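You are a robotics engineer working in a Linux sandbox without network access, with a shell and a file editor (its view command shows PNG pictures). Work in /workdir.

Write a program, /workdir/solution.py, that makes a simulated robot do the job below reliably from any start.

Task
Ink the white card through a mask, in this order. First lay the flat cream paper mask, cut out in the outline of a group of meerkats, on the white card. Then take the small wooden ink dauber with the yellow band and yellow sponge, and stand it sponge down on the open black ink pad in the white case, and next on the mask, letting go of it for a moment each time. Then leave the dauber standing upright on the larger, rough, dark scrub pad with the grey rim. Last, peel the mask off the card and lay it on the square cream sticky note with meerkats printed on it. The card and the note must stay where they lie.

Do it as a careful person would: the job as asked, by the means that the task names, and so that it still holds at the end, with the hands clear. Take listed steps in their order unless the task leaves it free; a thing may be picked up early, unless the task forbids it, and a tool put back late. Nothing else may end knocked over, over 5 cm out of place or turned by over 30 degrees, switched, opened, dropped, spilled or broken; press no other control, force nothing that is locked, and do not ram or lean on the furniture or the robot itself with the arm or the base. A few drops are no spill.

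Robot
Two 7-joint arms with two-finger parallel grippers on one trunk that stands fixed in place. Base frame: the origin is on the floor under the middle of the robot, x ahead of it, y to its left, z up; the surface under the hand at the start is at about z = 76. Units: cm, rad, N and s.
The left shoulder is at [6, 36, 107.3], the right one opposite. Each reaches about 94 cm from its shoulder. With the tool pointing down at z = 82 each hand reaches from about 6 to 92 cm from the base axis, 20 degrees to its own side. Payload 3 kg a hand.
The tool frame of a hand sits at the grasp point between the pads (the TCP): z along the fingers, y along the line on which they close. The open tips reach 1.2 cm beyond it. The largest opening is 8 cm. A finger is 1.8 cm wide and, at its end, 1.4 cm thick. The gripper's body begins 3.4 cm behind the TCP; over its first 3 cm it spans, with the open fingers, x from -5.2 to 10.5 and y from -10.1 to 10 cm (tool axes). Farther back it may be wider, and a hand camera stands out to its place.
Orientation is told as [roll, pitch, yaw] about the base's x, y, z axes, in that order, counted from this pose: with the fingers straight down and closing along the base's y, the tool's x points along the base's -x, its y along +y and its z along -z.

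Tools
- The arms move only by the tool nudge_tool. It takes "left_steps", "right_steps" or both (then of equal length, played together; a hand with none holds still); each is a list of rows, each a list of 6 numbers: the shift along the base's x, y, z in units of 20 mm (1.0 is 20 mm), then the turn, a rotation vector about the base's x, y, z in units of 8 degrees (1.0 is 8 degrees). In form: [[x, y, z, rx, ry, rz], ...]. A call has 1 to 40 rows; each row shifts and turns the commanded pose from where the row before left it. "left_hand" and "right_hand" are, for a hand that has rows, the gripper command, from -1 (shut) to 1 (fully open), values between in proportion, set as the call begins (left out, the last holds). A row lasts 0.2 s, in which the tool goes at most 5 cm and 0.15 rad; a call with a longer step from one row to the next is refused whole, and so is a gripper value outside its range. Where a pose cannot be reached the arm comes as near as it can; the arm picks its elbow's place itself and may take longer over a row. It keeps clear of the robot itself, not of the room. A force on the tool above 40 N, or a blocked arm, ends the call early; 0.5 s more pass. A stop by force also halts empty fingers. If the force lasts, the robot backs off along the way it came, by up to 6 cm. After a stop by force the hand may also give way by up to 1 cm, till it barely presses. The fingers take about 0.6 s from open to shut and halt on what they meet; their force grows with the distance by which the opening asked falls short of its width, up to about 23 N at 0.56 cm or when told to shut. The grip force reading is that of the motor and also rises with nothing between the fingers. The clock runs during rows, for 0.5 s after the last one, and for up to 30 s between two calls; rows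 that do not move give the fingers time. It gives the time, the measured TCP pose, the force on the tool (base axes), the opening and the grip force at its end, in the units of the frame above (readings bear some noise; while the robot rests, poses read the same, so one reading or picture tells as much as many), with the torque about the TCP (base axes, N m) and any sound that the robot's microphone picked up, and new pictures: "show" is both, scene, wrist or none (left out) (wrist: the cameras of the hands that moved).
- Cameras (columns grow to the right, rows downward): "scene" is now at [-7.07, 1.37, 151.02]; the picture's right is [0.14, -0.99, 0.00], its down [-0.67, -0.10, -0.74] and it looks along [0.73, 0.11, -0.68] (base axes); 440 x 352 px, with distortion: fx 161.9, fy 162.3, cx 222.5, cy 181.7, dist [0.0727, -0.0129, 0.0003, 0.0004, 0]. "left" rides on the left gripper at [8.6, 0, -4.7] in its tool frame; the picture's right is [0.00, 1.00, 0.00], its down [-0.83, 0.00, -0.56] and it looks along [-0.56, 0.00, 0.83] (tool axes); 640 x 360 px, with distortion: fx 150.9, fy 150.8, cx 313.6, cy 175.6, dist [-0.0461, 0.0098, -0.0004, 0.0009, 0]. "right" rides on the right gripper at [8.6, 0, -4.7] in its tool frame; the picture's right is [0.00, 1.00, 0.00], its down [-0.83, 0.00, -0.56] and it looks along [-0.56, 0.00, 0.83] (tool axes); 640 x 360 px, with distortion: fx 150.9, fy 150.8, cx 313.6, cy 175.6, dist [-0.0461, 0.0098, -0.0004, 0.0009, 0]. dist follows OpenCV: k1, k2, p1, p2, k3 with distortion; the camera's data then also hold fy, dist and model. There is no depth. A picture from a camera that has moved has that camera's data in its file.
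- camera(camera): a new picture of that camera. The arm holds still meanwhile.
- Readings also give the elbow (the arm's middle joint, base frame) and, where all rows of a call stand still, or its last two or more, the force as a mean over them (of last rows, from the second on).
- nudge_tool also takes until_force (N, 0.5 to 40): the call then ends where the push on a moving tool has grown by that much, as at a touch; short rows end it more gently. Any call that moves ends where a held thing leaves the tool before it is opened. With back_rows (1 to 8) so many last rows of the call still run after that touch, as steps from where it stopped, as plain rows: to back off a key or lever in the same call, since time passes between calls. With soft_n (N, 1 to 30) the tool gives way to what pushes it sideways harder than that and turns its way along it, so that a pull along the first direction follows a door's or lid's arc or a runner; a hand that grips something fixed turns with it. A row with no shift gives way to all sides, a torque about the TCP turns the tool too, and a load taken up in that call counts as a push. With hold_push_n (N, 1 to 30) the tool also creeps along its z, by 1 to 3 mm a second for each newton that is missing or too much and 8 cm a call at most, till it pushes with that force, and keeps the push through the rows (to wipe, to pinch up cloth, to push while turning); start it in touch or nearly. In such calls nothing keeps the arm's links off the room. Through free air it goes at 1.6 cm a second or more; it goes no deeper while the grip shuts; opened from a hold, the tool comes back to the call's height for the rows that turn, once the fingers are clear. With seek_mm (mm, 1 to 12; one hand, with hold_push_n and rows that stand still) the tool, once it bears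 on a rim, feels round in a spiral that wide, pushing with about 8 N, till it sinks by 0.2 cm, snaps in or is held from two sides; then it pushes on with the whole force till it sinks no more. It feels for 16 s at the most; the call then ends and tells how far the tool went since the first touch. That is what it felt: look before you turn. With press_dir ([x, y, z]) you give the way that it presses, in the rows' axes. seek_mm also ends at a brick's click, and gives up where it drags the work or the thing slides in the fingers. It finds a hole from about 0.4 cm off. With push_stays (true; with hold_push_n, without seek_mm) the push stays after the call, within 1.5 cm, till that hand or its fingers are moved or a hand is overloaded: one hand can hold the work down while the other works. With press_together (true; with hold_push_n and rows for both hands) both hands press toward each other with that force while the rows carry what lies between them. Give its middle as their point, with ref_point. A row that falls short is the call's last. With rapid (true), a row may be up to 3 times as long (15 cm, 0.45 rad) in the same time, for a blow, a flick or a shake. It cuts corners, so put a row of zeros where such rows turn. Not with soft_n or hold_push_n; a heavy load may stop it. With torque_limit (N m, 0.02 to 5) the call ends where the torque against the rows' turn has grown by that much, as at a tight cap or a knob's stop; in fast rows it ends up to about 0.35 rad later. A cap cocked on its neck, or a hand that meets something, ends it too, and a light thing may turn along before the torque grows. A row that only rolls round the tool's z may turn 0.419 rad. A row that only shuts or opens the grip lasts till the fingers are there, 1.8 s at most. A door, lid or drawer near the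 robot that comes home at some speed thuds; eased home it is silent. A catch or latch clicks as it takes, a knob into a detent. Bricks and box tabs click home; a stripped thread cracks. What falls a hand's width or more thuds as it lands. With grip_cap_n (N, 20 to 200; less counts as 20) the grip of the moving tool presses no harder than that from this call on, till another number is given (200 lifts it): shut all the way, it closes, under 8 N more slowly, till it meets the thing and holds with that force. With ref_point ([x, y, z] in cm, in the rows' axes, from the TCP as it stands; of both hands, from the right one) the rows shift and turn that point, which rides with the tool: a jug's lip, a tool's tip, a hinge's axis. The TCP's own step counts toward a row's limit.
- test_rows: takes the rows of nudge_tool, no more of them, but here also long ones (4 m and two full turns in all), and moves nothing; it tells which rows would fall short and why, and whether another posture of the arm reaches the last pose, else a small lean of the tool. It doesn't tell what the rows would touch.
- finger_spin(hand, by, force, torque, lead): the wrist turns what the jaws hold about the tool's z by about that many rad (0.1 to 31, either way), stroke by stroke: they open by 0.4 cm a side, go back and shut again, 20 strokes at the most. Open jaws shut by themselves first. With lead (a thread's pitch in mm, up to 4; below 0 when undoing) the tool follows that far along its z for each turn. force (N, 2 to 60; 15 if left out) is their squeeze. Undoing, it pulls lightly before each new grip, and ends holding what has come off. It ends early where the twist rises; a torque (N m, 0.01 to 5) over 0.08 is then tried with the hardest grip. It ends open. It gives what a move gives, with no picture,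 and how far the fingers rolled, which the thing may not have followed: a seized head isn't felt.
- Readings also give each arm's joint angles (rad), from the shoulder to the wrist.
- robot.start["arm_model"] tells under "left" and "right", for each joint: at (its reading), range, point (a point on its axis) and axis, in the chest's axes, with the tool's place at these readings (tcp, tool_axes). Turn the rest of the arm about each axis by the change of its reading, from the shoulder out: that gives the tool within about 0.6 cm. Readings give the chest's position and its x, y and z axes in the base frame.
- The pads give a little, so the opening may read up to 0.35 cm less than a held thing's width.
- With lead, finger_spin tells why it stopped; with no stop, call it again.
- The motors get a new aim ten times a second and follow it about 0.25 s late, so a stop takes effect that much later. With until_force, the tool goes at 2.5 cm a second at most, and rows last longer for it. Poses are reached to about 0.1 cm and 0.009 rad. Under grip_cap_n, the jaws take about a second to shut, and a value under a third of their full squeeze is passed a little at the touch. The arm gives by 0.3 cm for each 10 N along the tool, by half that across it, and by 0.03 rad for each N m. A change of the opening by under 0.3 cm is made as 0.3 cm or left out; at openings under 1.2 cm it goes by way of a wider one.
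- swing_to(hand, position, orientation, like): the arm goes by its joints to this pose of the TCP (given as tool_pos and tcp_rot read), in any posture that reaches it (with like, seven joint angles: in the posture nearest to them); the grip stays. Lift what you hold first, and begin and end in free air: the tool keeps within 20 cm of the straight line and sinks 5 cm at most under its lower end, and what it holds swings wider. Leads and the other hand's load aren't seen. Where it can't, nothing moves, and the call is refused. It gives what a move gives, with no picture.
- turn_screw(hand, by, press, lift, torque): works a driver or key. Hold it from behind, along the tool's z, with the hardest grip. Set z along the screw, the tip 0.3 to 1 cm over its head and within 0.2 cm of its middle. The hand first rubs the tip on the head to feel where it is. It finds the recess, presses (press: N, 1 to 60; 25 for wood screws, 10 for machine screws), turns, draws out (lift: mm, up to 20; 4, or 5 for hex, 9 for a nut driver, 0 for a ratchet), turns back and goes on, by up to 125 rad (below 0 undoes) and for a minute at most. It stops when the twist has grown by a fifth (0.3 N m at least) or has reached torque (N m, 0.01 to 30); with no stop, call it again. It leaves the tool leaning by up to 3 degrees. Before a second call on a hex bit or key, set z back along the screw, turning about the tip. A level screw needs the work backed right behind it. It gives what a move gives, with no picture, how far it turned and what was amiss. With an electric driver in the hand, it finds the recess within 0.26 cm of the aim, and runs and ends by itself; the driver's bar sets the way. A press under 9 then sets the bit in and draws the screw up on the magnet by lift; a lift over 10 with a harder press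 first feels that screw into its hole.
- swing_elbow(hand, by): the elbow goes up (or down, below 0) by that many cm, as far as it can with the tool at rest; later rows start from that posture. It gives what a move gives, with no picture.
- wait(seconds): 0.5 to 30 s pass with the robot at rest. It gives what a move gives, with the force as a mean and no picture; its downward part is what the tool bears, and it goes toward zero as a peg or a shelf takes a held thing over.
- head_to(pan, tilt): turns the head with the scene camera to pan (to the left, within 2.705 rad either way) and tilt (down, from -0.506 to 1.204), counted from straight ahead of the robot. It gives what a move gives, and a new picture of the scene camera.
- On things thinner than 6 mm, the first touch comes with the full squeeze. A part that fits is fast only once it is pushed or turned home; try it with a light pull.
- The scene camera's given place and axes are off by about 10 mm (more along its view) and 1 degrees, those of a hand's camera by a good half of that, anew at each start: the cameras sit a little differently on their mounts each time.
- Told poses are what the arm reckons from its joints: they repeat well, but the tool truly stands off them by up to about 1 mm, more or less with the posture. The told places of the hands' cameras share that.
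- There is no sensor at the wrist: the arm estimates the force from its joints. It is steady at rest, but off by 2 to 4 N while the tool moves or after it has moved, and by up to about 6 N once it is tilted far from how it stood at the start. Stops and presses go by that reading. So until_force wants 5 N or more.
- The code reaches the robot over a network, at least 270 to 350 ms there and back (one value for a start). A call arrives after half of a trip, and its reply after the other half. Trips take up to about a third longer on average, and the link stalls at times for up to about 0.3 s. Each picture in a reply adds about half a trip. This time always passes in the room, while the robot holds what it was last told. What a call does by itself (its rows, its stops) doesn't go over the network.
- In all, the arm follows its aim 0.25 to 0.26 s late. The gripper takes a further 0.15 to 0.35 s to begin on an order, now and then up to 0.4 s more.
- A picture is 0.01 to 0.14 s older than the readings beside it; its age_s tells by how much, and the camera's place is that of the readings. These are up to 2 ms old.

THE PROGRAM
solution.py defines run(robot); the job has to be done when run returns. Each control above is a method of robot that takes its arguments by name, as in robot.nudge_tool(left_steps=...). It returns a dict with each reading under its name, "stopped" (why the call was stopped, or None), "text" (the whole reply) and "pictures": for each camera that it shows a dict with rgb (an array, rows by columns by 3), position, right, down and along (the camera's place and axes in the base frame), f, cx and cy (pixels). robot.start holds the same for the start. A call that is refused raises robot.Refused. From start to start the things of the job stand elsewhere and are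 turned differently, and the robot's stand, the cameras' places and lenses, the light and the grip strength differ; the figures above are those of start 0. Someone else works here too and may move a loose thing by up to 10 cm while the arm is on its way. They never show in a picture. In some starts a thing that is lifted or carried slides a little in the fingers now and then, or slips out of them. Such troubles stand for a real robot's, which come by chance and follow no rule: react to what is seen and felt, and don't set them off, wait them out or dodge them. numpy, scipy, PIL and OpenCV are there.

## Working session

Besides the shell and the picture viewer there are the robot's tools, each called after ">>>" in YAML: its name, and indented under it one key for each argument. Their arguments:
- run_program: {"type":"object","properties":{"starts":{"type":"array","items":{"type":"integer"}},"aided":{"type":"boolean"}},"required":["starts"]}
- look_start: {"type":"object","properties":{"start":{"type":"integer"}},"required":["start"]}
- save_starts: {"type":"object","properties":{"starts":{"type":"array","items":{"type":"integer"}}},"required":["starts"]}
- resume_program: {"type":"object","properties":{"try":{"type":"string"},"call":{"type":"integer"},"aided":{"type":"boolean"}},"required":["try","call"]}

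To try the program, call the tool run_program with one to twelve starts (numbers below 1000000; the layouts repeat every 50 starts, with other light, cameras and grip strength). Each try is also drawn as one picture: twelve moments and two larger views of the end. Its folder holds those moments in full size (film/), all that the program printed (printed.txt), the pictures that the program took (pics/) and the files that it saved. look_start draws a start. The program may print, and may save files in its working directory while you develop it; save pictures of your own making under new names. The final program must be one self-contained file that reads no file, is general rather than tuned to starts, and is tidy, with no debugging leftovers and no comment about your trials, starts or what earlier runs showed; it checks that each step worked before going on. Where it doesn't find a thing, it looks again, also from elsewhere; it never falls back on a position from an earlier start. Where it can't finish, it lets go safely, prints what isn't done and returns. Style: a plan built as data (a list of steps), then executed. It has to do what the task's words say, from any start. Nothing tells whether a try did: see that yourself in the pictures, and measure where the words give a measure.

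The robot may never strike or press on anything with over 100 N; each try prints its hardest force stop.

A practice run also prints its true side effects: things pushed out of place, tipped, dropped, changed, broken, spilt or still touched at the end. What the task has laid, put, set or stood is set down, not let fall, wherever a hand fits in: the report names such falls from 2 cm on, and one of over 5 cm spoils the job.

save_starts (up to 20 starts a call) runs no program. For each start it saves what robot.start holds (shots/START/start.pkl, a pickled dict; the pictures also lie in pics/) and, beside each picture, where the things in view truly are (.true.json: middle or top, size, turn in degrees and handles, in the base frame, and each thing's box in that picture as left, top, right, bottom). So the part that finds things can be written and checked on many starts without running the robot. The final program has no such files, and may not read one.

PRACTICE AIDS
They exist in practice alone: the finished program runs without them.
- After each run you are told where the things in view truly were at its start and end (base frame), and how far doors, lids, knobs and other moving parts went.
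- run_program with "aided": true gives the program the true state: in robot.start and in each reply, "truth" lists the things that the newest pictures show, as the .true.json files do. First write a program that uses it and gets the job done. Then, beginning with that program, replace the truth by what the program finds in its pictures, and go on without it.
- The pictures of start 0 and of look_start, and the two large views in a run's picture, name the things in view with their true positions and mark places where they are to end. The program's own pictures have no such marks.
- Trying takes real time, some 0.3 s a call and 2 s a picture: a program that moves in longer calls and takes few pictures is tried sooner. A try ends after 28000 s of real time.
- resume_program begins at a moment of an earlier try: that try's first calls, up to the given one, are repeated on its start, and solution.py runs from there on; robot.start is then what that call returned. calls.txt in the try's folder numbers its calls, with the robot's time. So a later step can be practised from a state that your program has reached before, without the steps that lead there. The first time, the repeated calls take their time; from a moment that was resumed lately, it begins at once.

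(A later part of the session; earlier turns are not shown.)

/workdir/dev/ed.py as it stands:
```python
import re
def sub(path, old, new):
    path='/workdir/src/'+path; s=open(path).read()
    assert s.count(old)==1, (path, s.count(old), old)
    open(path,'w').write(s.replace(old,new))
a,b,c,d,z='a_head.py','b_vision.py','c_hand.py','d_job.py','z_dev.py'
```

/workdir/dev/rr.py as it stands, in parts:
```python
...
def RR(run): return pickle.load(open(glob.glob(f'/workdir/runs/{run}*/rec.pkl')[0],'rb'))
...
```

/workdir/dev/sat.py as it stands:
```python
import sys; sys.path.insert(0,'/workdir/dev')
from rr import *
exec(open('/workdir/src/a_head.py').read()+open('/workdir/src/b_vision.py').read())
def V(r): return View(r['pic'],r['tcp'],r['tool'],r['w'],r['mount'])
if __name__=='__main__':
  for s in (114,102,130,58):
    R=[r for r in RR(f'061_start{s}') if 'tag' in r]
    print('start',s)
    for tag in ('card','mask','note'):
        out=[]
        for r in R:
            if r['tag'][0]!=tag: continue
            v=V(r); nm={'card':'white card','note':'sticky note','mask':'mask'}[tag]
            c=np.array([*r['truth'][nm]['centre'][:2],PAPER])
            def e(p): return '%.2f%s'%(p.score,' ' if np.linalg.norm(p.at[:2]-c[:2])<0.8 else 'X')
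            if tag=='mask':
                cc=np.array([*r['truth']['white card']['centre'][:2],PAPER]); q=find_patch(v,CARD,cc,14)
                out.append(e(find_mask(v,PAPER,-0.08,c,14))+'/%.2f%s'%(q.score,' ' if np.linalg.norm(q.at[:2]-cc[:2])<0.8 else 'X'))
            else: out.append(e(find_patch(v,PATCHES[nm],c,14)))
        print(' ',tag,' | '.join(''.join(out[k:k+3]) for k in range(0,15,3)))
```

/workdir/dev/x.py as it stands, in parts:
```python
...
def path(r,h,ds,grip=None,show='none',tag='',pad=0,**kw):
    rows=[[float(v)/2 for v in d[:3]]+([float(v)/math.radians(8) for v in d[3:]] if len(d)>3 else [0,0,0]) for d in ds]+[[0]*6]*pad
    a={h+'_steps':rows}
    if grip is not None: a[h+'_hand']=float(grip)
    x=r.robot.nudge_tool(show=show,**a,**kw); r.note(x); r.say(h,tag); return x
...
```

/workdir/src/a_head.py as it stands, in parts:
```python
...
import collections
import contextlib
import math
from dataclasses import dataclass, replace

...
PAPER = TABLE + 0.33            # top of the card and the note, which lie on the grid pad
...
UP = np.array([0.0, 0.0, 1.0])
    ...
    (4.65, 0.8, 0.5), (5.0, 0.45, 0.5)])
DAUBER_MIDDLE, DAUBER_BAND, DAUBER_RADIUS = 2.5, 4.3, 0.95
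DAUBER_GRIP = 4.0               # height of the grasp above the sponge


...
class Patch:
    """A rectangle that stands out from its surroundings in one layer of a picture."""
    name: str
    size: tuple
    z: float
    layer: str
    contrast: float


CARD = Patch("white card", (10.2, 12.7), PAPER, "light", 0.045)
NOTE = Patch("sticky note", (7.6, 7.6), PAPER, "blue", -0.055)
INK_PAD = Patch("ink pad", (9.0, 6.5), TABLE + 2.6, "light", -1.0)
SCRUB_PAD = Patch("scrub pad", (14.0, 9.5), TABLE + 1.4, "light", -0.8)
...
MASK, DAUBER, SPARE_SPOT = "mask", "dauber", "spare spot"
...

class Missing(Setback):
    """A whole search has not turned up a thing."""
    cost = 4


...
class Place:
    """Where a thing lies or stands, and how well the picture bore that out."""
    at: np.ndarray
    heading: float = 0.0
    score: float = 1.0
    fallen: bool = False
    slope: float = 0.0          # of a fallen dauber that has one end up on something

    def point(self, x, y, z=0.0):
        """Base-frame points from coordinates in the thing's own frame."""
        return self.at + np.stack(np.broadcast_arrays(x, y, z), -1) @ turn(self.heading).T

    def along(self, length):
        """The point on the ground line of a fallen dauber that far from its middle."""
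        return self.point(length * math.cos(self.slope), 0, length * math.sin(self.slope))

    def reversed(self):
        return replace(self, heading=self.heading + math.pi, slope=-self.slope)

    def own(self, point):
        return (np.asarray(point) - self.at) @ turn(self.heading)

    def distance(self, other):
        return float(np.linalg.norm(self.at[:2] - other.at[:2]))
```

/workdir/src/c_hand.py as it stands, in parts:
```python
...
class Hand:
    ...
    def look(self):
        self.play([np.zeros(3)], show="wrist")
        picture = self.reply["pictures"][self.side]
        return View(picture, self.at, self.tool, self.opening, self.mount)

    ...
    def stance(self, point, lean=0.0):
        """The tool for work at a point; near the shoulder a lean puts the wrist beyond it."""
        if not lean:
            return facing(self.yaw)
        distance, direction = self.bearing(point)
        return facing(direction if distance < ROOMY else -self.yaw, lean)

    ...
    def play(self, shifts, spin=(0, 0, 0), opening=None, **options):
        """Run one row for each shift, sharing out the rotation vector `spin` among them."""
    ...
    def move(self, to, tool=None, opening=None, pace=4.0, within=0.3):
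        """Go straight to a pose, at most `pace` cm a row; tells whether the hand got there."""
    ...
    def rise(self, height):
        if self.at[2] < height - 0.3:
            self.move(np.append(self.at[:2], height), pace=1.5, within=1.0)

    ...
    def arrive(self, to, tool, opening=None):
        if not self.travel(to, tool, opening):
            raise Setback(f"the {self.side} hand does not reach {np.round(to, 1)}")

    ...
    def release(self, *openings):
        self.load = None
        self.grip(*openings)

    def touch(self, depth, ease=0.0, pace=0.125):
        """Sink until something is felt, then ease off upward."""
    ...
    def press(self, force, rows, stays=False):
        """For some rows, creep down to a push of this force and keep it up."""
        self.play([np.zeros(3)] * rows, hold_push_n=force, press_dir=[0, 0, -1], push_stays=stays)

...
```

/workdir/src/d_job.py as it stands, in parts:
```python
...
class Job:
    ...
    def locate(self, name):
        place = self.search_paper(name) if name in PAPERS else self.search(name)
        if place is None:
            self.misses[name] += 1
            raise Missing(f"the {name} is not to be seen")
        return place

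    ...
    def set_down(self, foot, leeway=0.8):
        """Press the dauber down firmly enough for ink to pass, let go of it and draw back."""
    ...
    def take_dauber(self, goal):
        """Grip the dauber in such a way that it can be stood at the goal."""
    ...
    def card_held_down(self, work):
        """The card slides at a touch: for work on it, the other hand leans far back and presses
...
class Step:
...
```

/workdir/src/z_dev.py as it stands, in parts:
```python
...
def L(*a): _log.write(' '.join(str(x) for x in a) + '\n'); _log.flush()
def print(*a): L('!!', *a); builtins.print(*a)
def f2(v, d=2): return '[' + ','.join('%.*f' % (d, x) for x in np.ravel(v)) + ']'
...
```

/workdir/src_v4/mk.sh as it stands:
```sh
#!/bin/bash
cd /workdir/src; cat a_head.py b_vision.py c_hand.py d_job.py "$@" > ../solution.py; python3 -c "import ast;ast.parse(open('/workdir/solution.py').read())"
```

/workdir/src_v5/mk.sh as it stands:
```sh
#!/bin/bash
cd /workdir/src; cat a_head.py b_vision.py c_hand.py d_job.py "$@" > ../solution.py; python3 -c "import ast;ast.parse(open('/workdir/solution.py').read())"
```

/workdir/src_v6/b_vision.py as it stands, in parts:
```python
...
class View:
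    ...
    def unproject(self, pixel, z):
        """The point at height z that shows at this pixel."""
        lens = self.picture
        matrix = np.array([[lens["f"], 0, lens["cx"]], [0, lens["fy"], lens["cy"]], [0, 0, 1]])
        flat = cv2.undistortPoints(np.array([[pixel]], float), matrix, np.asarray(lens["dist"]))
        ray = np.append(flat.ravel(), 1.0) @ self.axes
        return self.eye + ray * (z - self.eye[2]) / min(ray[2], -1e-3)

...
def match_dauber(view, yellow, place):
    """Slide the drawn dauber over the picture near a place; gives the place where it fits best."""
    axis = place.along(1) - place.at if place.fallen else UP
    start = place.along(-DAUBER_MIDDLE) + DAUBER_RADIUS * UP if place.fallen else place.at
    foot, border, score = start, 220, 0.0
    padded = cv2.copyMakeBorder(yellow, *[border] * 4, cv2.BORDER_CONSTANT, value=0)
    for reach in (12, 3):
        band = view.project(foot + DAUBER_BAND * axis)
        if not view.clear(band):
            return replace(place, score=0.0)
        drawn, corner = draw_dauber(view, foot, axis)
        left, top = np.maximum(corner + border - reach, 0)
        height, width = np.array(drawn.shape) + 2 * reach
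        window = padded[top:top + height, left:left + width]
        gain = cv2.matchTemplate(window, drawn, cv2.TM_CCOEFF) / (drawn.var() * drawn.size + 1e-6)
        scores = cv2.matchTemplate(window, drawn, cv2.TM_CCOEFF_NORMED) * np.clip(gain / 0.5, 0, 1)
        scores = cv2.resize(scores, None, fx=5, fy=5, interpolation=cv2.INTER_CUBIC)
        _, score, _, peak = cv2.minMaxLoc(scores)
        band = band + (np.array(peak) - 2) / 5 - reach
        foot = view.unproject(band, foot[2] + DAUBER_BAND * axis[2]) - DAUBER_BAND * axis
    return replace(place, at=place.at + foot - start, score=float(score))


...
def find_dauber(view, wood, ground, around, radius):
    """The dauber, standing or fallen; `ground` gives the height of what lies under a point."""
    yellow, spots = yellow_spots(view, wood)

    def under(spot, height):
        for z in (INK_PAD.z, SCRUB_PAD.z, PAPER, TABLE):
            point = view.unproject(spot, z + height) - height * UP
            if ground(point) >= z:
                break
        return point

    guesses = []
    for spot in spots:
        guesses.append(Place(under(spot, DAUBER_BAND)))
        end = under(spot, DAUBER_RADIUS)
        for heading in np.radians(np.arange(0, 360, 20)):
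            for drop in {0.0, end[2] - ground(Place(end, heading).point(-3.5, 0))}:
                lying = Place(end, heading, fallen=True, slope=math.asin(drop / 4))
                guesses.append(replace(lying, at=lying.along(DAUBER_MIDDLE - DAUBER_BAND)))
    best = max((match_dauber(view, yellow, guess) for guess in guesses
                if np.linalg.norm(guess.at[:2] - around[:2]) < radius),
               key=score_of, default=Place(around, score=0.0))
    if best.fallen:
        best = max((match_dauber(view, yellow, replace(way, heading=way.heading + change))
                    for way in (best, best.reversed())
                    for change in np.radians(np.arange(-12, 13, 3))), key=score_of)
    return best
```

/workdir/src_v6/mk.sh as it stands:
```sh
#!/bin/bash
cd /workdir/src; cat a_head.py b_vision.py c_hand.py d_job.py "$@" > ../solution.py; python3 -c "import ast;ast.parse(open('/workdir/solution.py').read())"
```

View /workdir/pics/m.png

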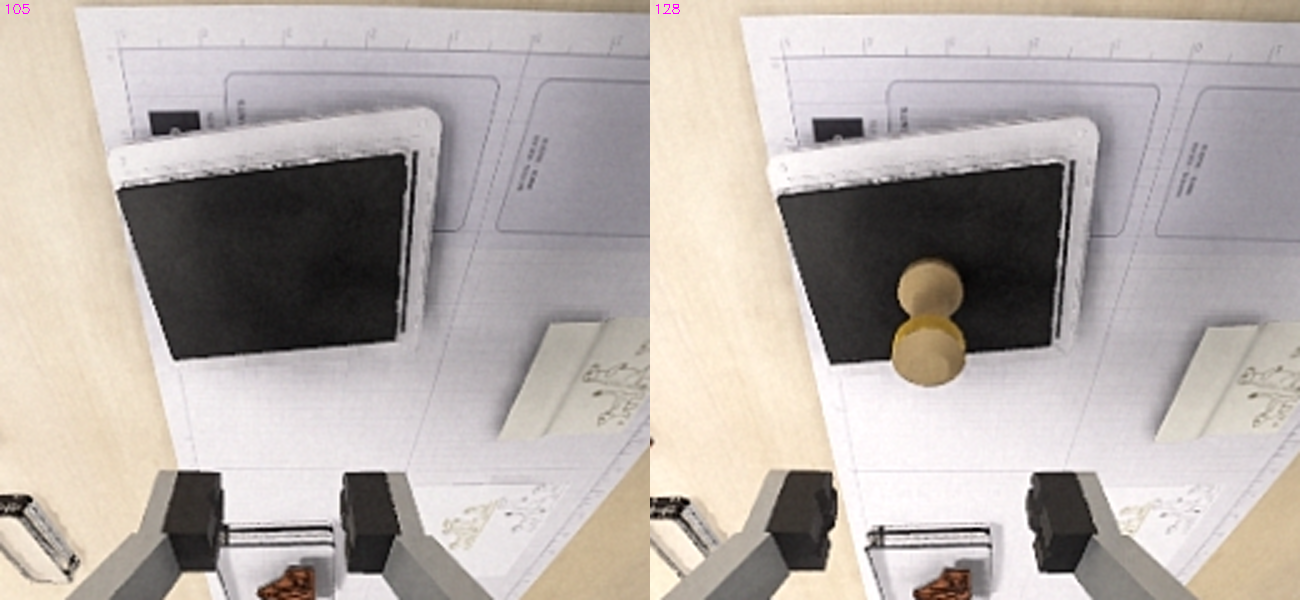

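```bash
cd /workdir; grep -E '^==|calib' runs/081_start106/log.txt; cat > src/y_probe.py <<'E'

def _st(h):
    h.look(); d = _truth['yellow ink dauber']; c = np.array(_truth['white stamped card']['own_corners'])[:, :2]; m = np.array(_truth['flat meerkat mask']['own_corners'])[:2, :2].mean(0)
    return np.array(d['centre']) - h.at, d['tilt'], h.opening, c, m
def _set_down(self, foot, leeway=0.8):
    hand, (lean, height) = self.hand, self.grasp
    tool = hand.stance(foot, lean)
    hand.arrive(foot + (height + 1.6) * UP, tool); s = [_st(hand)]
    hand.touch(1.6 + leeway); s.append(_st(hand))
    hand.press(10, 16); s.append(_st(hand))
    hand.play([0.125 * UP] * 2)
    hand.release(hand.opening + 0.8, min(hand.opening + 3.2, 8.0)); s.append(_st(hand))
    self.seen[DAUBER] = Place(foot)
    hand.move(hand.at - 3.0 * tool[:, 2], pace=1.0)
    hand.rise(foot[2] + 8.5)
    L('G', DAUBER_GRIP, ' | '.join('%s t%d w%.2f c%.1f m%.1f' % (f2(x[0], 1), x[1], x[2], np.abs(x[3] - s[0][3]).max(), np.abs(x[4] - s[0][4]).max()) for x in s))
Job.set_down = _set_down
def _go(job, g):
    global DAUBER_GRIP
    DAUBER_GRIP = g
    if MASK not in job.seen: job.locate(CARD.name); job.locate(MASK)
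    job.take_dauber(job.seen[MASK]); goal = job.locate(MASK); job.locate(CARD.name)
    foot = goal.point(-0.3, -0.35)
    with job.card_held_down(foot): job.set_down(foot)
PLAN = [Step('go', 'right', _go, (g,), 3) for g in (2.75, 4.0) * 7]
E
cd src; ./mk.sh z_dev.py y_probe.py
```

```text
== 0 make room round the mask
#8 calib [8.65,0.04,-5.61,-0.00] wood 0.17
== 42 lay the mask on the card
== 101 stand the dauber on the ink pad
== 129 stand the dauber on the mask
== 176 leave the dauber on the scrub pad
#185 calib [8.41,0.30,-5.07,-0.00] wood 0.16
== 213 lay the mask on the sticky note
== 265 see that the dauber still stands
```

>>> resume_program:
  try: "081_start106"
  call: 129
  aided: true

```text
start 106: the program ran to its end; ended at 417 s after 78 calls; force stops 3, the hardest at 52 N; side effects: none; picture: runs/082_start106/film.png
truly, at the start (base frame, cm): flat meerkat mask middle [41.4, 0.0, 76.0], its own corners [[40.0, 3.4, 76.0], [40.0, -3.4, 76.0], [43.9, -1.2, 76.0], [44.1, -0.1, 76.0]], 100% lying open; white stamped card middle [55.9, 5.6, 76.3], its own corners [[50.8, 11.9, 76.3], [50.8, -0.8, 76.3], [61.0, -0.8, 76.3], [61.0, 11.9, 76.3]], 100% lying open; yellow ink dauber middle [33.5, 6.6, 78.5], turned -94.0 degrees; black ink pad middle [69.3, -16.2, 77.7], turned -84.0 degrees; stamp scrub pad middle [43.1, 42.2, 76.7], turned -157.0 degrees; stamped sticky note middle [53.8, -9.3, 76.5], its own corners [[50.0, -5.5, 76.3], [50.0, -13.1, 76.3], [57.6, -13.0, 76.8], [57.5, -5.4, 76.8]], 100% lying open; blue cap middle [71.0, 43.0, 77.6], turned -90.0 degrees; blue ink cube middle [71.0, 43.0, 76.8], turned -90.0 degrees; red cap middle [69.0, 50.0, 77.6], turned -90.0 degrees; red ink cube middle [69.0,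 50.0, 76.8], turned -90.0 degrees; ink pad lid middle [69.3, -16.2, 76.7], turned -84.0 degrees; meerkat stamp middle [69.1, 9.4, 78.3], turned -87.0 degrees; large acrylic block middle [69.8, 8.9, 77.1], turned -86.0 degrees; grid paper pad middle [61.7, -2.1, 76.1], turned -90.0 degrees; disc magnet middle [54.0, 63.6, 77.4], turned -90.0 degrees; disc magnet middle [51.3, 63.6, 77.4], turned -90.0 degrees
truly, at the end (base frame, cm): flat meerkat mask middle [55.2, 4.2, 76.4], its own corners [[53.8, 7.5, 76.4], [53.9, 0.8, 76.4], [57.0, 3.0, 77.1], [57.1, 4.1, 77.1]], 100% lying open; white stamped card middle [56.0, 5.6, 76.3], its own corners [[50.9, 11.9, 76.3], [51.0, -0.8, 76.3], [61.1, -0.8, 76.3], [61.1, 11.9, 76.3]], 100% lying open; yellow ink dauber middle [70.5, -16.0, 81.1], turned -97.0 degrees; black ink pad middle [69.8, -15.9, 77.7], turned -84.0 degrees; stamp scrub pad middle [43.1, 42.2, 76.7], turned -157.0 degrees; stamped sticky note middle [53.9, -9.3, 76.5], its own corners [[50.1, -5.5, 76.3], [50.1, -13.1, 76.3], [57.6, -13.0, 76.8], [57.6, -5.4, 76.8]], 100% lying open; cream card middle [51.5, -46.0, 76.0], its own corners [[47.5, -41.0, 76.0], [48.1, -51.4, 76.0], [55.5, -51.0, 76.0], [54.9, -40.6, 76.0]], 100% lying open; lid of the red ink pad middle [64.7, -45.0, 77.7], turned to -0.0 degrees (shut 0.0, open 170.0); red ink pad middle [65.0, -45.0, 76.7], turned -90.0 degrees; blue card middle [51.0, -60.0, 76.0], its own corners [[47.7, -54.5, 76.0], [46.9, -65.0, 76.0], [54.3, -65.5, 76.0], [55.1, -55.0, 76.0]], 100% lying open; disc magnet middle [51.3, 63.6, 77.4], turned -90.0 degrees; disc magnet middle [54.0, 63.6, 77.4], turned -90.0 degrees; blue cap middle [71.0, 43.0, 77.6], turned -90.0 degrees; red cap middle [69.0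, 50.0, 77.6], turned -90.0 degrees; blue ink cube middle [71.0, 43.0, 76.8], turned -90.0 degrees; red ink cube middle [69.0, 50.0, 76.8], turned -90.0 degrees
truly, parts that move: lid of the red ink pad turns from 0 (shut) to 170 (open) degrees: -0 at the start, -0 to -0 on the way, -0 at the end
go: the right hand was stopped in row 2 (right hand): the force on the tool passed its limit at 52 N (the readings are from after the stop); the commanded pose is now the measured one
go: the right hand was stopped in row 2 (right hand): the force on the tool passed its limit at 47 N (the readings are from after the stop); the commanded pose is now the measured one
go: the right hand was stopped in row 2 (right hand): the force on the tool passed its limit at 47 N (the readings are from after the stop); the commanded pose is now the measured one
Not done: go; go; go; go; go; go; go; go; go; go; go; go; go; go
```

```bash
cd /workdir; grep -B7 -A1 'limit' runs/082_start106/log.txt | sed 's/q\[.*e\[[^]]*\]//' | cut -c1-150 | head -24
```

```text
  .36 t338 r1 [73.40,-16.89,85.99] [0.000,0.003,0.005] F[-1,0,-1] w3.98 g0   
#36 spot dauber [70.91,-16.05,76.00] 0.0 s0.83 T[69.9,-16.2,81.1] tilt 0
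  .37 t342 r13 [70.92,-16.04,84.21] [0.000,0.000,1.569] F[1,-0,0] w4.99 g0   
  .38 t344 r2 [70.94,-16.05,82.96] [0.000,0.000,1.566] F[0,1,-0] w4.99 g0   
  .39 t346 r4 [70.93,-16.05,82.96] [0.000,0.000,1.566] F[0,1,-0] w4.99 g0   
  .40 t348 r6 [71.18,-16.01,80.13] [-0.007,-0.003,1.575] F[-5,-2,25] w4.99 g0   
  .41 t349 r2 [71.29,-16.00,80.12] [-0.011,-0.005,1.574] F[-4,-1,39] w4.99 g0   
  .42 t350 r2 [71.46,-15.90,80.19] [-0.005,-0.005,1.575] F[-0,1,8] w4.99 g0  STOP stopped in row 2 (right hand): the force on the tool passed its limi
!! go: the right hand was stopped in row 2 (right hand): the force on the tool passed its limit at 52 N (the readings are from after the stop); the co
  .43 t352 r5 [71.38,-15.90,86.98] [-0.007,-0.003,1.574] F[-1,2,-2] w4.99 g0   
--
  .53 t369 r1 [73.65,-16.76,86.00] [-0.002,0.003,-0.002] F[0,3,-1] w4.99 g0   
#53 spot dauber [71.08,-15.97,76.00] 0.0 s0.85 T[70.1,-16.1,81.1] tilt 0
  .54 t373 r13 [71.08,-15.96,84.17] [0.004,0.007,1.574] F[0,1,0] w4.99 g0   
  .55 t375 r2 [71.03,-15.99,82.96] [0.000,-0.005,1.571] F[0,-0,0] w4.99 g0   
  .56 t376 r4 [71.03,-15.99,82.97] [0.000,-0.005,1.571] F[0,-0,-0] w4.99 g0   
  .57 t379 r6 [71.43,-15.90,80.15] [-0.009,-0.007,1.571] F[-4,-2,24] w4.99 g0   
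  .58 t380 r2 [71.39,-15.84,80.11] [-0.009,0.002,1.573] F[-3,-2,36] w4.99 g0   
  .59 t381 r2 [71.61,-15.79,80.19] [-0.011,0.000,1.573] F[-1,0,6] w4.99 g0  STOP stopped in row 2 (right hand): the force on the tool passed its limit
!! go: the right hand was stopped in row 2 (right hand): the force on the tool passed its limit at 47 N (the readings are from after the stop); the co
  .60 t383 r5 [71.47,-15.91,87.01] [-0.011,0.002,1.573] F[0,0,0] w4.99 g0   
--
  .70 t400 r1 [73.83,-16.63,85.96] [0.005,0.004,-0.004] F[-1,0,1] w4.99 g0   
#70 spot dauber [71.33,-15.88,76.00] 0.0 s0.83 T[70.3,-16.0,81.1] tilt 0
```

```bash
cd /workdir; sed -i 's/if MASK not in job.seen: job.locate(CARD.name)/if MASK not in job.seen: job.locate(INK_PAD.name); job.locate(CARD.name)/' src/y_probe.py; cd src; ./mk.sh z_dev.py y_probe.py
```

```text
(no output)
```

>>> resume_program:
  try: "081_start106"
  call: 129
  aided: true

```text
start 106: the program ran to its end; ended at 1387 s after 580 calls; force stops 0; side effects: none; picture: runs/083_start106/film.png
truly, at the start (base frame, cm): flat meerkat mask middle [41.4, 0.0, 76.0], its own corners [[40.0, 3.4, 76.0], [40.0, -3.4, 76.0], [43.9, -1.2, 76.0], [44.1, -0.1, 76.0]], 100% lying open; white stamped card middle [55.9, 5.6, 76.3], its own corners [[50.8, 11.9, 76.3], [50.8, -0.8, 76.3], [61.0, -0.8, 76.3], [61.0, 11.9, 76.3]], 100% lying open; yellow ink dauber middle [33.5, 6.6, 78.5], turned -94.0 degrees; black ink pad middle [69.3, -16.2, 77.7], turned -84.0 degrees; stamp scrub pad middle [43.1, 42.2, 76.7], turned -157.0 degrees; stamped sticky note middle [53.8, -9.3, 76.5], its own corners [[50.0, -5.5, 76.3], [50.0, -13.1, 76.3], [57.6, -13.0, 76.8], [57.5, -5.4, 76.8]], 100% lying open; blue cap middle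 [71.0, 43.0, 77.6], turned -90.0 degrees; blue ink cube middle [71.0, 43.0, 76.8], turned -90.0 degrees; red cap middle [69.0, 50.0, 77.6], turned -90.0 degrees; red ink cube middle [69.0, 50.0, 76.8], turned -90.0 degrees; ink pad lid middle [69.3, -16.2, 76.7], turned -84.0 degrees; meerkat stamp middle [69.1, 9.4, 78.3], turned -87.0 degrees; large acrylic block middle [69.8, 8.9, 77.1], turned -86.0 degrees; grid paper pad middle [61.7, -2.1, 76.1], turned -90.0 degrees; disc magnet middle [54.0, 63.6, 77.4], turned -90.0 degrees; disc magnet middle [51.3, 63.6, 77.4], turned -90.0 degrees
truly, at the end (base frame, cm): flat meerkat mask middle [55.3, 4.0, 76.4], its own corners [[54.3, 7.5, 76.4], [53.5, 0.8, 76.4], [56.9, 2.6, 76.9], [57.2, 3.6, 77.0]], 100% lying open; white stamped card middle [56.2, 5.2, 76.3], its own corners [[52.1, 12.2, 76.3], [50.3, -0.4, 76.3], [60.4, -1.8, 76.3], [62.1, 10.8, 76.3]], 100% lying open; yellow ink dauber middle [54.8, 4.4, 78.9], turned -104.0 degrees; black ink pad middle [69.5, -16.2, 77.7], turned -84.0 degrees; stamp scrub pad middle [43.1, 42.2, 76.7], turned -157.0 degrees; stamped sticky note middle [53.9, -9.4, 76.5], its own corners [[50.1, -5.6, 76.3], [50.2, -13.2, 76.3], [57.7, -13.2, 76.8], [57.6, -5.6, 76.8]], 100% lying open; cream card middle [51.5, -46.0, 76.0], its own corners [[47.5, -41.0, 76.0], [48.1, -51.4, 76.0], [55.5, -51.0, 76.0], [54.9, -40.6, 76.0]], 100% lying open; lid of the red ink pad middle [64.7, -45.0, 77.7], turned to -0.0 degrees (shut 0.0, open 170.0); red ink pad middle [65.0, -45.0, 76.7], turned -90.0 degrees; blue card middle [51.0, -60.0, 76.0], its own corners [[47.7, -54.5, 76.0], [46.9, -65.0, 76.0], [54.3, -65.5, 76.0], [55.1, -55.0, 76.0]], 100% lying open; disc magnet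 middle [51.3, 63.6, 77.4], turned -90.0 degrees; disc magnet middle [54.0, 63.6, 77.4], turned -90.0 degrees; blue cap middle [71.0, 43.0, 77.6], turned -90.0 degrees; red cap middle [69.0, 50.0, 77.6], turned -90.0 degrees; blue ink cube middle [71.0, 43.0, 76.8], turned -90.0 degrees; red ink cube middle [69.0, 50.0, 76.8], turned -90.0 degrees
truly, parts that move: lid of the red ink pad turns from 0 (shut) to 170 (open) degrees: -0 at the start, -0 to -0 on the way, -0 at the end; lid of the blue ink pad turns from 0 (shut) to 170 (open) degrees: -0 at the start, -0 to -0 on the way, -0 at the end
```

```bash
cd /workdir; grep -E '^G|^!!' runs/083_start106/log.txt | sort -s -k2,2
```

```text
G 2.75 [-0.0,0.2,-0.3] t0 w1.28 c0.0 m0.0 | [-0.0,0.2,-0.3] t0 w1.28 c0.1 m0.0 | [-0.1,0.1,-0.3] t1 w1.28 c0.1 m0.0 | [-0.0,0.1,-0.2] t0 w4.47 c0.1 m0.0
G 2.75 [-0.1,0.0,-0.3] t0 w1.28 c0.0 m0.0 | [-0.1,0.0,-0.3] t0 w1.28 c0.0 m0.0 | [-0.1,0.1,-0.3] t0 w1.25 c0.1 m0.0 | [0.0,0.0,-0.2] t0 w4.47 c0.1 m0.0
G 2.75 [-0.1,0.1,-0.2] t0 w1.28 c0.0 m0.0 | [-0.1,0.0,-0.3] t0 w1.28 c0.1 m0.0 | [-0.0,0.0,-0.3] t0 w1.28 c0.1 m0.0 | [-0.2,-0.1,-0.2] t0 w4.47 c0.1 m0.0
G 2.75 [-0.0,0.1,-0.3] t1 w1.28 c0.0 m0.0 | [-0.0,0.0,-0.2] t1 w1.28 c0.1 m0.1 | [-0.1,0.1,-0.3] t1 w1.28 c0.1 m0.1 | [-0.1,-0.2,-0.2] t0 w4.47 c0.1 m0.0
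G 2.75 [-0.1,-0.0,-0.3] t0 w1.28 c0.0 m0.0 | [-0.1,-0.0,-0.3] t0 w1.28 c0.1 m0.0 | [-0.1,0.0,-0.3] t0 w1.25 c0.1 m0.1 | [-0.1,0.0,-0.2] t0 w4.47 c0.1 m0.1
G 2.75 [-0.0,0.1,-0.3] t0 w1.25 c0.0 m0.0 | [-0.1,0.1,-0.2] t0 w1.25 c0.1 m0.0 | [-0.1,0.1,-0.3] t0 w1.25 c0.1 m0.0 | [0.0,0.4,-0.2] t0 w4.47 c0.1 m0.0
G 2.75 [-0.1,0.1,-0.3] t0 w1.28 c0.0 m0.0 | [-0.0,0.1,-0.3] t0 w1.28 c0.1 m0.0 | [-0.0,0.0,-0.3] t0 w1.28 c0.1 m0.0 | [-0.1,-0.0,-0.2] t0 w4.47 c0.1 m0.0
G 4.0 [-0.0,0.1,-1.4] t0 w1.78 c0.0 m0.0 | [-0.1,0.1,-1.4] t0 w1.78 c0.1 m0.0 | [-0.0,0.1,-0.4] t4 w1.32 c0.4 m0.3 | [0.4,0.1,-0.4] t1 w4.51 c0.8 m0.5
G 4.0 [0.0,0.0,-1.5] t1 w1.78 c0.0 m0.0 | [-0.1,0.1,-1.4] t1 w1.78 c0.0 m0.0 | [-0.1,0.1,-1.5] t1 w1.78 c0.1 m0.0 | [0.4,0.1,-1.4] t1 w4.97 c0.0 m0.0
G 4.0 [-0.1,0.1,-1.5] t1 w1.78 c0.0 m0.0 | [-0.1,0.0,-1.5] t1 w1.78 c0.1 m0.1 | [-0.1,0.0,-1.5] t1 w1.78 c0.1 m0.1 | [-0.5,-0.1,-1.3] t0 w4.97 c0.1 m0.1
G 4.0 [-0.1,0.1,-1.5] t0 w1.78 c0.0 m0.0 | [-0.1,0.1,-1.5] t0 w1.78 c0.1 m0.1 | [-0.0,0.1,-1.5] t1 w1.78 c0.1 m0.1 | [-0.1,0.1,-1.2] t0 w4.97 c0.1 m0.1
G 4.0 [0.0,0.0,-1.5] t1 w1.78 c0.0 m0.0 | [0.0,0.1,-1.4] t1 w1.78 c0.1 m0.0 | [-0.1,0.1,-1.5] t2 w1.78 c0.1 m0.0 | [0.4,0.1,-1.3] t2 w4.97 c0.1 m0.0
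G 4.0 [-0.1,0.1,-1.5] t1 w1.78 c0.0 m0.0 | [-0.0,0.1,-1.4] t1 w1.78 c0.1 m0.1 | [-0.1,0.0,-1.5] t1 w1.78 c0.1 m0.1 | [-0.1,0.1,-1.1] t0 w4.97 c0.1 m0.1
G 4.0 [-0.1,0.0,-1.4] t0 w1.78 c0.0 m0.0 | [-0.1,0.1,-1.3] t0 w1.78 c0.1 m0.1 | [-0.0,0.1,-0.2] t1 w1.25 c0.1 m0.1 | [-0.2,0.5,-0.2] t0 w4.44 c0.1 m0.1
```

```bash
cd /workdir; python3 - <<'E'
import sys; sys.path.insert(0,'/workdir/dev')
from sat import *
R={r['n']:r for r in RR('076_start84')}
for n,px,nm in ((185,(105,265),'cup far foot'),(185,(130,237),'cup near'),(201,(206,253),'cup near'),(201,(195,282),'cup top?'),(201,(170,240),'bottle'),(201,(190,225),'stamps')):
    v=V(R[n]); print(nm,np.round(v.unproject(np.array(px,float),76)-[41.4,0,0],1),np.round(v.unproject(np.array(px,float),86)-[41.4,0,0],1))
E
python3 - <<'E'
exec(open('/workdir/dev/ed.py').read())
# ---- head
sub(a,'''DAUBER_MIDDLE, DAUBER_BAND, DAUBER_RADIUS = 2.5, 4.3, 0.95
DAUBER_GRIP = 4.0               # height of the grasp above the sponge
''','''DAUBER_MIDDLE, DAUBER_BAND, DAUBER_RADIUS = 2.5, 4.3, 0.95
WAIST_GRIP, KNOB_GRIP = 2.75, 4.0       # heights of the grasp above the sponge
''')
sub(a,'''    contrast: float

''','''    contrast: float
    rim: tuple = (0.5, 0.5)     # how far the whole thing reaches beyond the rectangle

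''')
sub(a,'''"light", -1.0)''','''"light", -1.0, (0.7, 1.3))''')
sub(a,'''class Missing(Setback):
    """A whole search has not turned up a thing."""''','''class Impasse(Setback):
    """A whole search, or a whole series of grips, has come to nothing."""''')
sub(a,'''    slope: float = 0.0          # of a fallen dauber that has one end up on something
''','''    slope: float = 0.0          # how far a dauber is off lying level, or off standing upright
''')
sub(a,'''        """The point on the ground line of a fallen dauber that far from its middle."""
        return self.point(length * math.cos(self.slope), 0, length * math.sin(self.slope))
''','''        """The point that far up a dauber from its foot or, if fallen, from under its middle."""
        rise = self.slope if self.fallen else math.pi / 2 - self.slope
        return self.point(length * math.cos(rise), 0, length * math.sin(rise))
''')
# ---- vision
sub(b,'''    axis = place.along(1) - place.at if place.fallen else UP
''','''    axis = place.along(1) - place.at
''')
sub(b,'''    if best.fallen:
        best = max((match_dauber(view, yellow, replace(way, heading=way.heading + change))
                    for way in (best, best.reversed())
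                    for change in np.radians(np.arange(-12, 13, 3))), key=score_of)
    return best''','''    variants = []
    if best.fallen:
        variants = [replace(way, heading=way.heading + change) for way in (best, best.reversed())
                    for change in np.radians(np.arange(-12, 13, 3))]
    elif 0.5 < best.score < 0.85:
        for heading, slope in itertools.product(np.radians(np.arange(0, 360, 30)), (0.12, 0.24)):
            askew = Place(best.at, heading, slope=slope)
            shift = best.along(DAUBER_BAND) - askew.along(DAUBER_BAND)
            variants.append(replace(askew, at=best.at + shift * (1, 1, 0)))
    return max([best, *(match_dauber(view, yellow, place) for place in variants)], key=score_of)''')
sub(a,'''import contextlib
''','''import contextlib
import itertools
''')
sub(d,'raise Missing(','raise Impasse(')
E
cat > /tmp/t.py <<'E'
import sys; sys.path.insert(0,'/workdir/dev')
from sat import *
for r in RR('081_start84'):
    if 176<=r['n']<=184:
        v=V(r); p=find_dauber(v,r['wood'],lambda p:PAPER,np.array([56.4,3.9,76.3]),14); print(r['n'],np.round(p.at,2),np.round(p.along(2.5),2),round(math.degrees(p.heading)),p.slope,round(p.score,2))
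E
python3 /tmp/t.py; cat dev/fd.py
```

```text
cup far foot [ 77.6 -73.   76. ] [ 54.9 -42.4  86. ]
cup near [ 57.1 -47.4  76. ] [ 41.5 -25.6  86. ]
cup near [ 57.6 -47.   76. ] [ 38.5 -33.1  86. ]
cup top? [ 81.8 -62.2  76. ] [ 53.1 -42.2  86. ]
bottle [ 50.7 -55.5  76. ] [ 34.3 -38.2  86. ]
stamps [ 43.2 -45.5  76. ] [ 29.8 -32.1  86. ]
176 [57.25  4.07 76.33] [56.65  4.07 78.76] 180 0.24 0.94
178 [57.21  3.91 76.33] [56.62  3.91 78.76] 180 0.24 0.96
180 [57.27  3.98 76.33] [56.67  3.98 78.76] 180 0.24 0.92
182 [57.3   4.02 76.33] [56.71  4.02 78.76] 180 0.24 0.94
184 [57.11  4.08 76.33] [56.52  4.08 78.76] 180 0.24 0.94
import sys; sys.path.insert(0,'/workdir/dev')
from sat import *
import re, time
from multiprocessing import Pool
# fd.py RUN,RUN [all] : dauber finder on recorded views in which the dauber is fallen
def mkground(r):
    P=[]
    for p in PATCHES.values():
        t=r['truth'].get(p.name)
        if not t: continue
        if 'own_corners' in t:
            c=np.array(t['own_corners']).reshape(-1,3)[:,:2].astype(np.float32); (cx,cy),(w,h),an=cv2.minAreaRect(c)
            if (w>h)!=(p.size[0]>p.size[1]): an+=90
        else: an=t.get('turn',0); cx,cy=t['centre'][:2]
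        P.append((p,Place(np.array([cx,cy,p.z]),math.radians(an))))
    return lambda q: max([p.z for p,pl in P if all(np.abs(pl.own(q)[:2])<np.array(p.size)/2)],default=TABLE)
def one(r):
    t=r['truth']['dauber']; c=np.array(t['centre']); v=V(r); t0=time.time()
    p=find_dauber(v,r['wood'],mkground(r),c,14)
    return '%d d%.0f s%.2f err %.2f dz %.2f h%.0f slope %.0f | tilt %s %s %.1fs'%(r['n'],np.linalg.norm(v.eye-c),p.score,np.linalg.norm(p.at[:2]-c[:2]),p.at[2]+(0.95 if p.fallen else 2.5)-c[2],math.degrees(p.heading)%360,math.degrees(p.slope),t.get('tilt'),'F' if p.fallen else 'U',time.time()-t0)
if __name__=='__main__':
  for run in sys.argv[1].split(','):
    log=open(glob.glob(f'/workdir/runs/{run}*/log.txt')[0]).read()
    ns={int(n) for n in re.findall(r'#(\d+) spot dauber',log)}
    R=[r for r in RR(run) if r['n'] in ns and r['truth'].get('dauber') and (len(sys.argv)>2 or r['truth']['dauber'].get('tilt',0)>20)][:22]
    print(run); print('\n'.join(Pool(8).map(one,R)))
```

```bash
cd /workdir/src; wc -l *.py; cat mk.sh; cat a_head.py
```

```text
  127 a_head.py
  290 b_vision.py
  161 c_hand.py
  465 d_job.py
   25 y_probe.py
   36 y_rim.py
   54 z_dev.py
 1158 total
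#!/bin/bash
cd /workdir/src; cat a_head.py b_vision.py c_hand.py d_job.py "$@" > ../solution.py; python3 -c "import ast;ast.parse(open('/workdir/solution.py').read())"
"""Ink a card through a paper mask with a two-armed robot.

Lengths are in cm, angles in rad, all in the robot's base frame. Things are found with the hand
cameras, whose mounts are first corrected against the fingertips. The mask is handled by its
faces only: a fingertip turns up the tall meerkat's head, and that tab is pinched.
"""
import collections
import contextlib
import itertools
import math
from dataclasses import dataclass, replace

import cv2
import numpy as np
from scipy import ndimage, optimize
from scipy.spatial.transform import Rotation

TABLE = 76.0
PAPER = TABLE + 0.33            # top of the card and the note, which lie on the grid pad
FINGER_TIP = 1.18               # how far the fingertips reach beyond the tool's centre point
CRUISE = TABLE + 8.2            # hand height at which even a held thing clears the others
# Distances from the shoulder's axis with the fingers down: the least, an easy one, the most.
CRAMPED, ROOMY, REACH = 29.0, 35.0, 79.0
UP = np.array([0.0, 0.0, 1.0])
FINGERS_DOWN = np.diag([-1.0, 1.0, -1.0])

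# The mask's outline about its middle; x runs from the straight base to the tall meerkat's head.
MASK_OUTLINE = np.array([
    (-1.4, -3.38), (-0.9, -3.33), (-0.39, -2.82), (0.6, -2.61), (0.78, -2.4), (0.81, -1.95),
    (0.63, -1.8), (0.24, -1.95), (-0.57, -1.83), (-0.6, -1.44), (-0.21, -1.0), (0.51, -0.87),
    (1.29, -1.14), (1.68, -0.84), (2.04, -0.84), (2.55, -1.05), (2.8, -0.45), (2.67, -0.09),
    (2.4, -0.14), (1.41, 0.09), (1.23, 0.27), (1.23, 0.84), (0.72, 0.84), (0.42, 1.02),
    (0.27, 1.32), (0.24, 1.8), (0.57, 2.28), (0.45, 2.97), (0.21, 3.03), (-0.15, 2.61),
    (-0.48, 2.55), (-0.66, 3.09), (-0.96, 3.39), (-1.4, 3.34)])
MASK_BASE, HEAD_TIP, HEAD_Y = -1.4, 2.75, -0.5
INK_SPOT = (0.0, -0.35)         # on the mask, with the sponge's rim reaching through to the card
CARD_SPOT = (-0.7, -1.2)        # on the card, leaving the other hand room to hold its corner
CARD_CORNER = (5.0, 5.9)
NOTE_FLAT = -1.1                # the middle of the note's flat part; its far end curls up

# The dauber from its sponge up: height, radius and yellowness.
DAUBER_PROFILE = np.array([
    (0.0, 0.9, 1.0), (0.1, 0.97, 1.0), (0.62, 0.97, 1.0), (0.68, 1.02, 0.5), (1.1, 1.0, 0.5),
    (1.6, 0.6, 0.5), (2.8, 0.58, 0.5), (3.95, 0.87, 0.5), (4.0, 0.89, 1.0), (4.6, 0.86, 1.0),
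    (4.65, 0.8, 0.5), (5.0, 0.45, 0.5)])
DAUBER_MIDDLE, DAUBER_BAND, DAUBER_RADIUS = 2.5, 4.3, 0.95
WAIST_GRIP, KNOB_GRIP = 2.75, 4.0       # heights of the grasp above the sponge


@dataclass(frozen=True)
class Patch:
    """A rectangle that stands out from its surroundings in one layer of a picture."""
    name: str
    size: tuple
    z: float
    layer: str
    contrast: float
    rim: tuple = (0.5, 0.5)     # how far the whole thing reaches beyond the rectangle


CARD = Patch("white card", (10.2, 12.7), PAPER, "light", 0.045)
NOTE = Patch("sticky note", (7.6, 7.6), PAPER, "blue", -0.055)
INK_PAD = Patch("ink pad", (9.0, 6.5), TABLE + 2.6, "light", -1.0, (0.7, 1.3))
SCRUB_PAD = Patch("scrub pad", (14.0, 9.5), TABLE + 1.4, "light", -0.8)
PATCHES = {patch.name: patch for patch in (CARD, NOTE, INK_PAD, SCRUB_PAD)}
PAPERS = (CARD.name, NOTE.name)
MASK, DAUBER, SPARE_SPOT = "mask", "dauber", "spare spot"


class Setback(Exception):
    """An attempt did not work out; the step may be tried again, at a cost in patience."""
    cost = 1


class Impasse(Setback):
    """A whole search, or a whole series of grips, has come to nothing."""
    cost = 4


class Refusal(Setback):
    """The robot would not make a move."""


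class Slip(Setback):
    """What a hand held has left its fingers, about over `point`."""

    def __init__(self, thing, point):
        super().__init__(f"the {thing} slipped out of the fingers")
        self.thing, self.point = thing, point


def turn(angle):
    return Rotation.from_euler("z", angle).as_matrix()


def wrap(angle, middle=0.0, period=2 * math.pi):
    return (angle - middle + period / 2) % period - period / 2 + middle


@dataclass
class Place:
    """Where a thing lies or stands, and how well the picture bore that out."""
    at: np.ndarray
    heading: float = 0.0
    score: float = 1.0
    fallen: bool = False
    slope: float = 0.0          # how far a dauber is off lying level, or off standing upright

    def point(self, x, y, z=0.0):
        """Base-frame points from coordinates in the thing's own frame."""
        return self.at + np.stack(np.broadcast_arrays(x, y, z), -1) @ turn(self.heading).T

    def along(self, length):
        """The point that far up a dauber from its foot or, if fallen, from under its middle."""
        rise = self.slope if self.fallen else math.pi / 2 - self.slope
        return self.point(length * math.cos(rise), 0, length * math.sin(rise))

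    def reversed(self):
        return replace(self, heading=self.heading + math.pi, slope=-self.slope)

    def own(self, point):
        return (np.asarray(point) - self.at) @ turn(self.heading)

    def distance(self, other):
        return float(np.linalg.norm(self.at[:2] - other.at[:2]))
```

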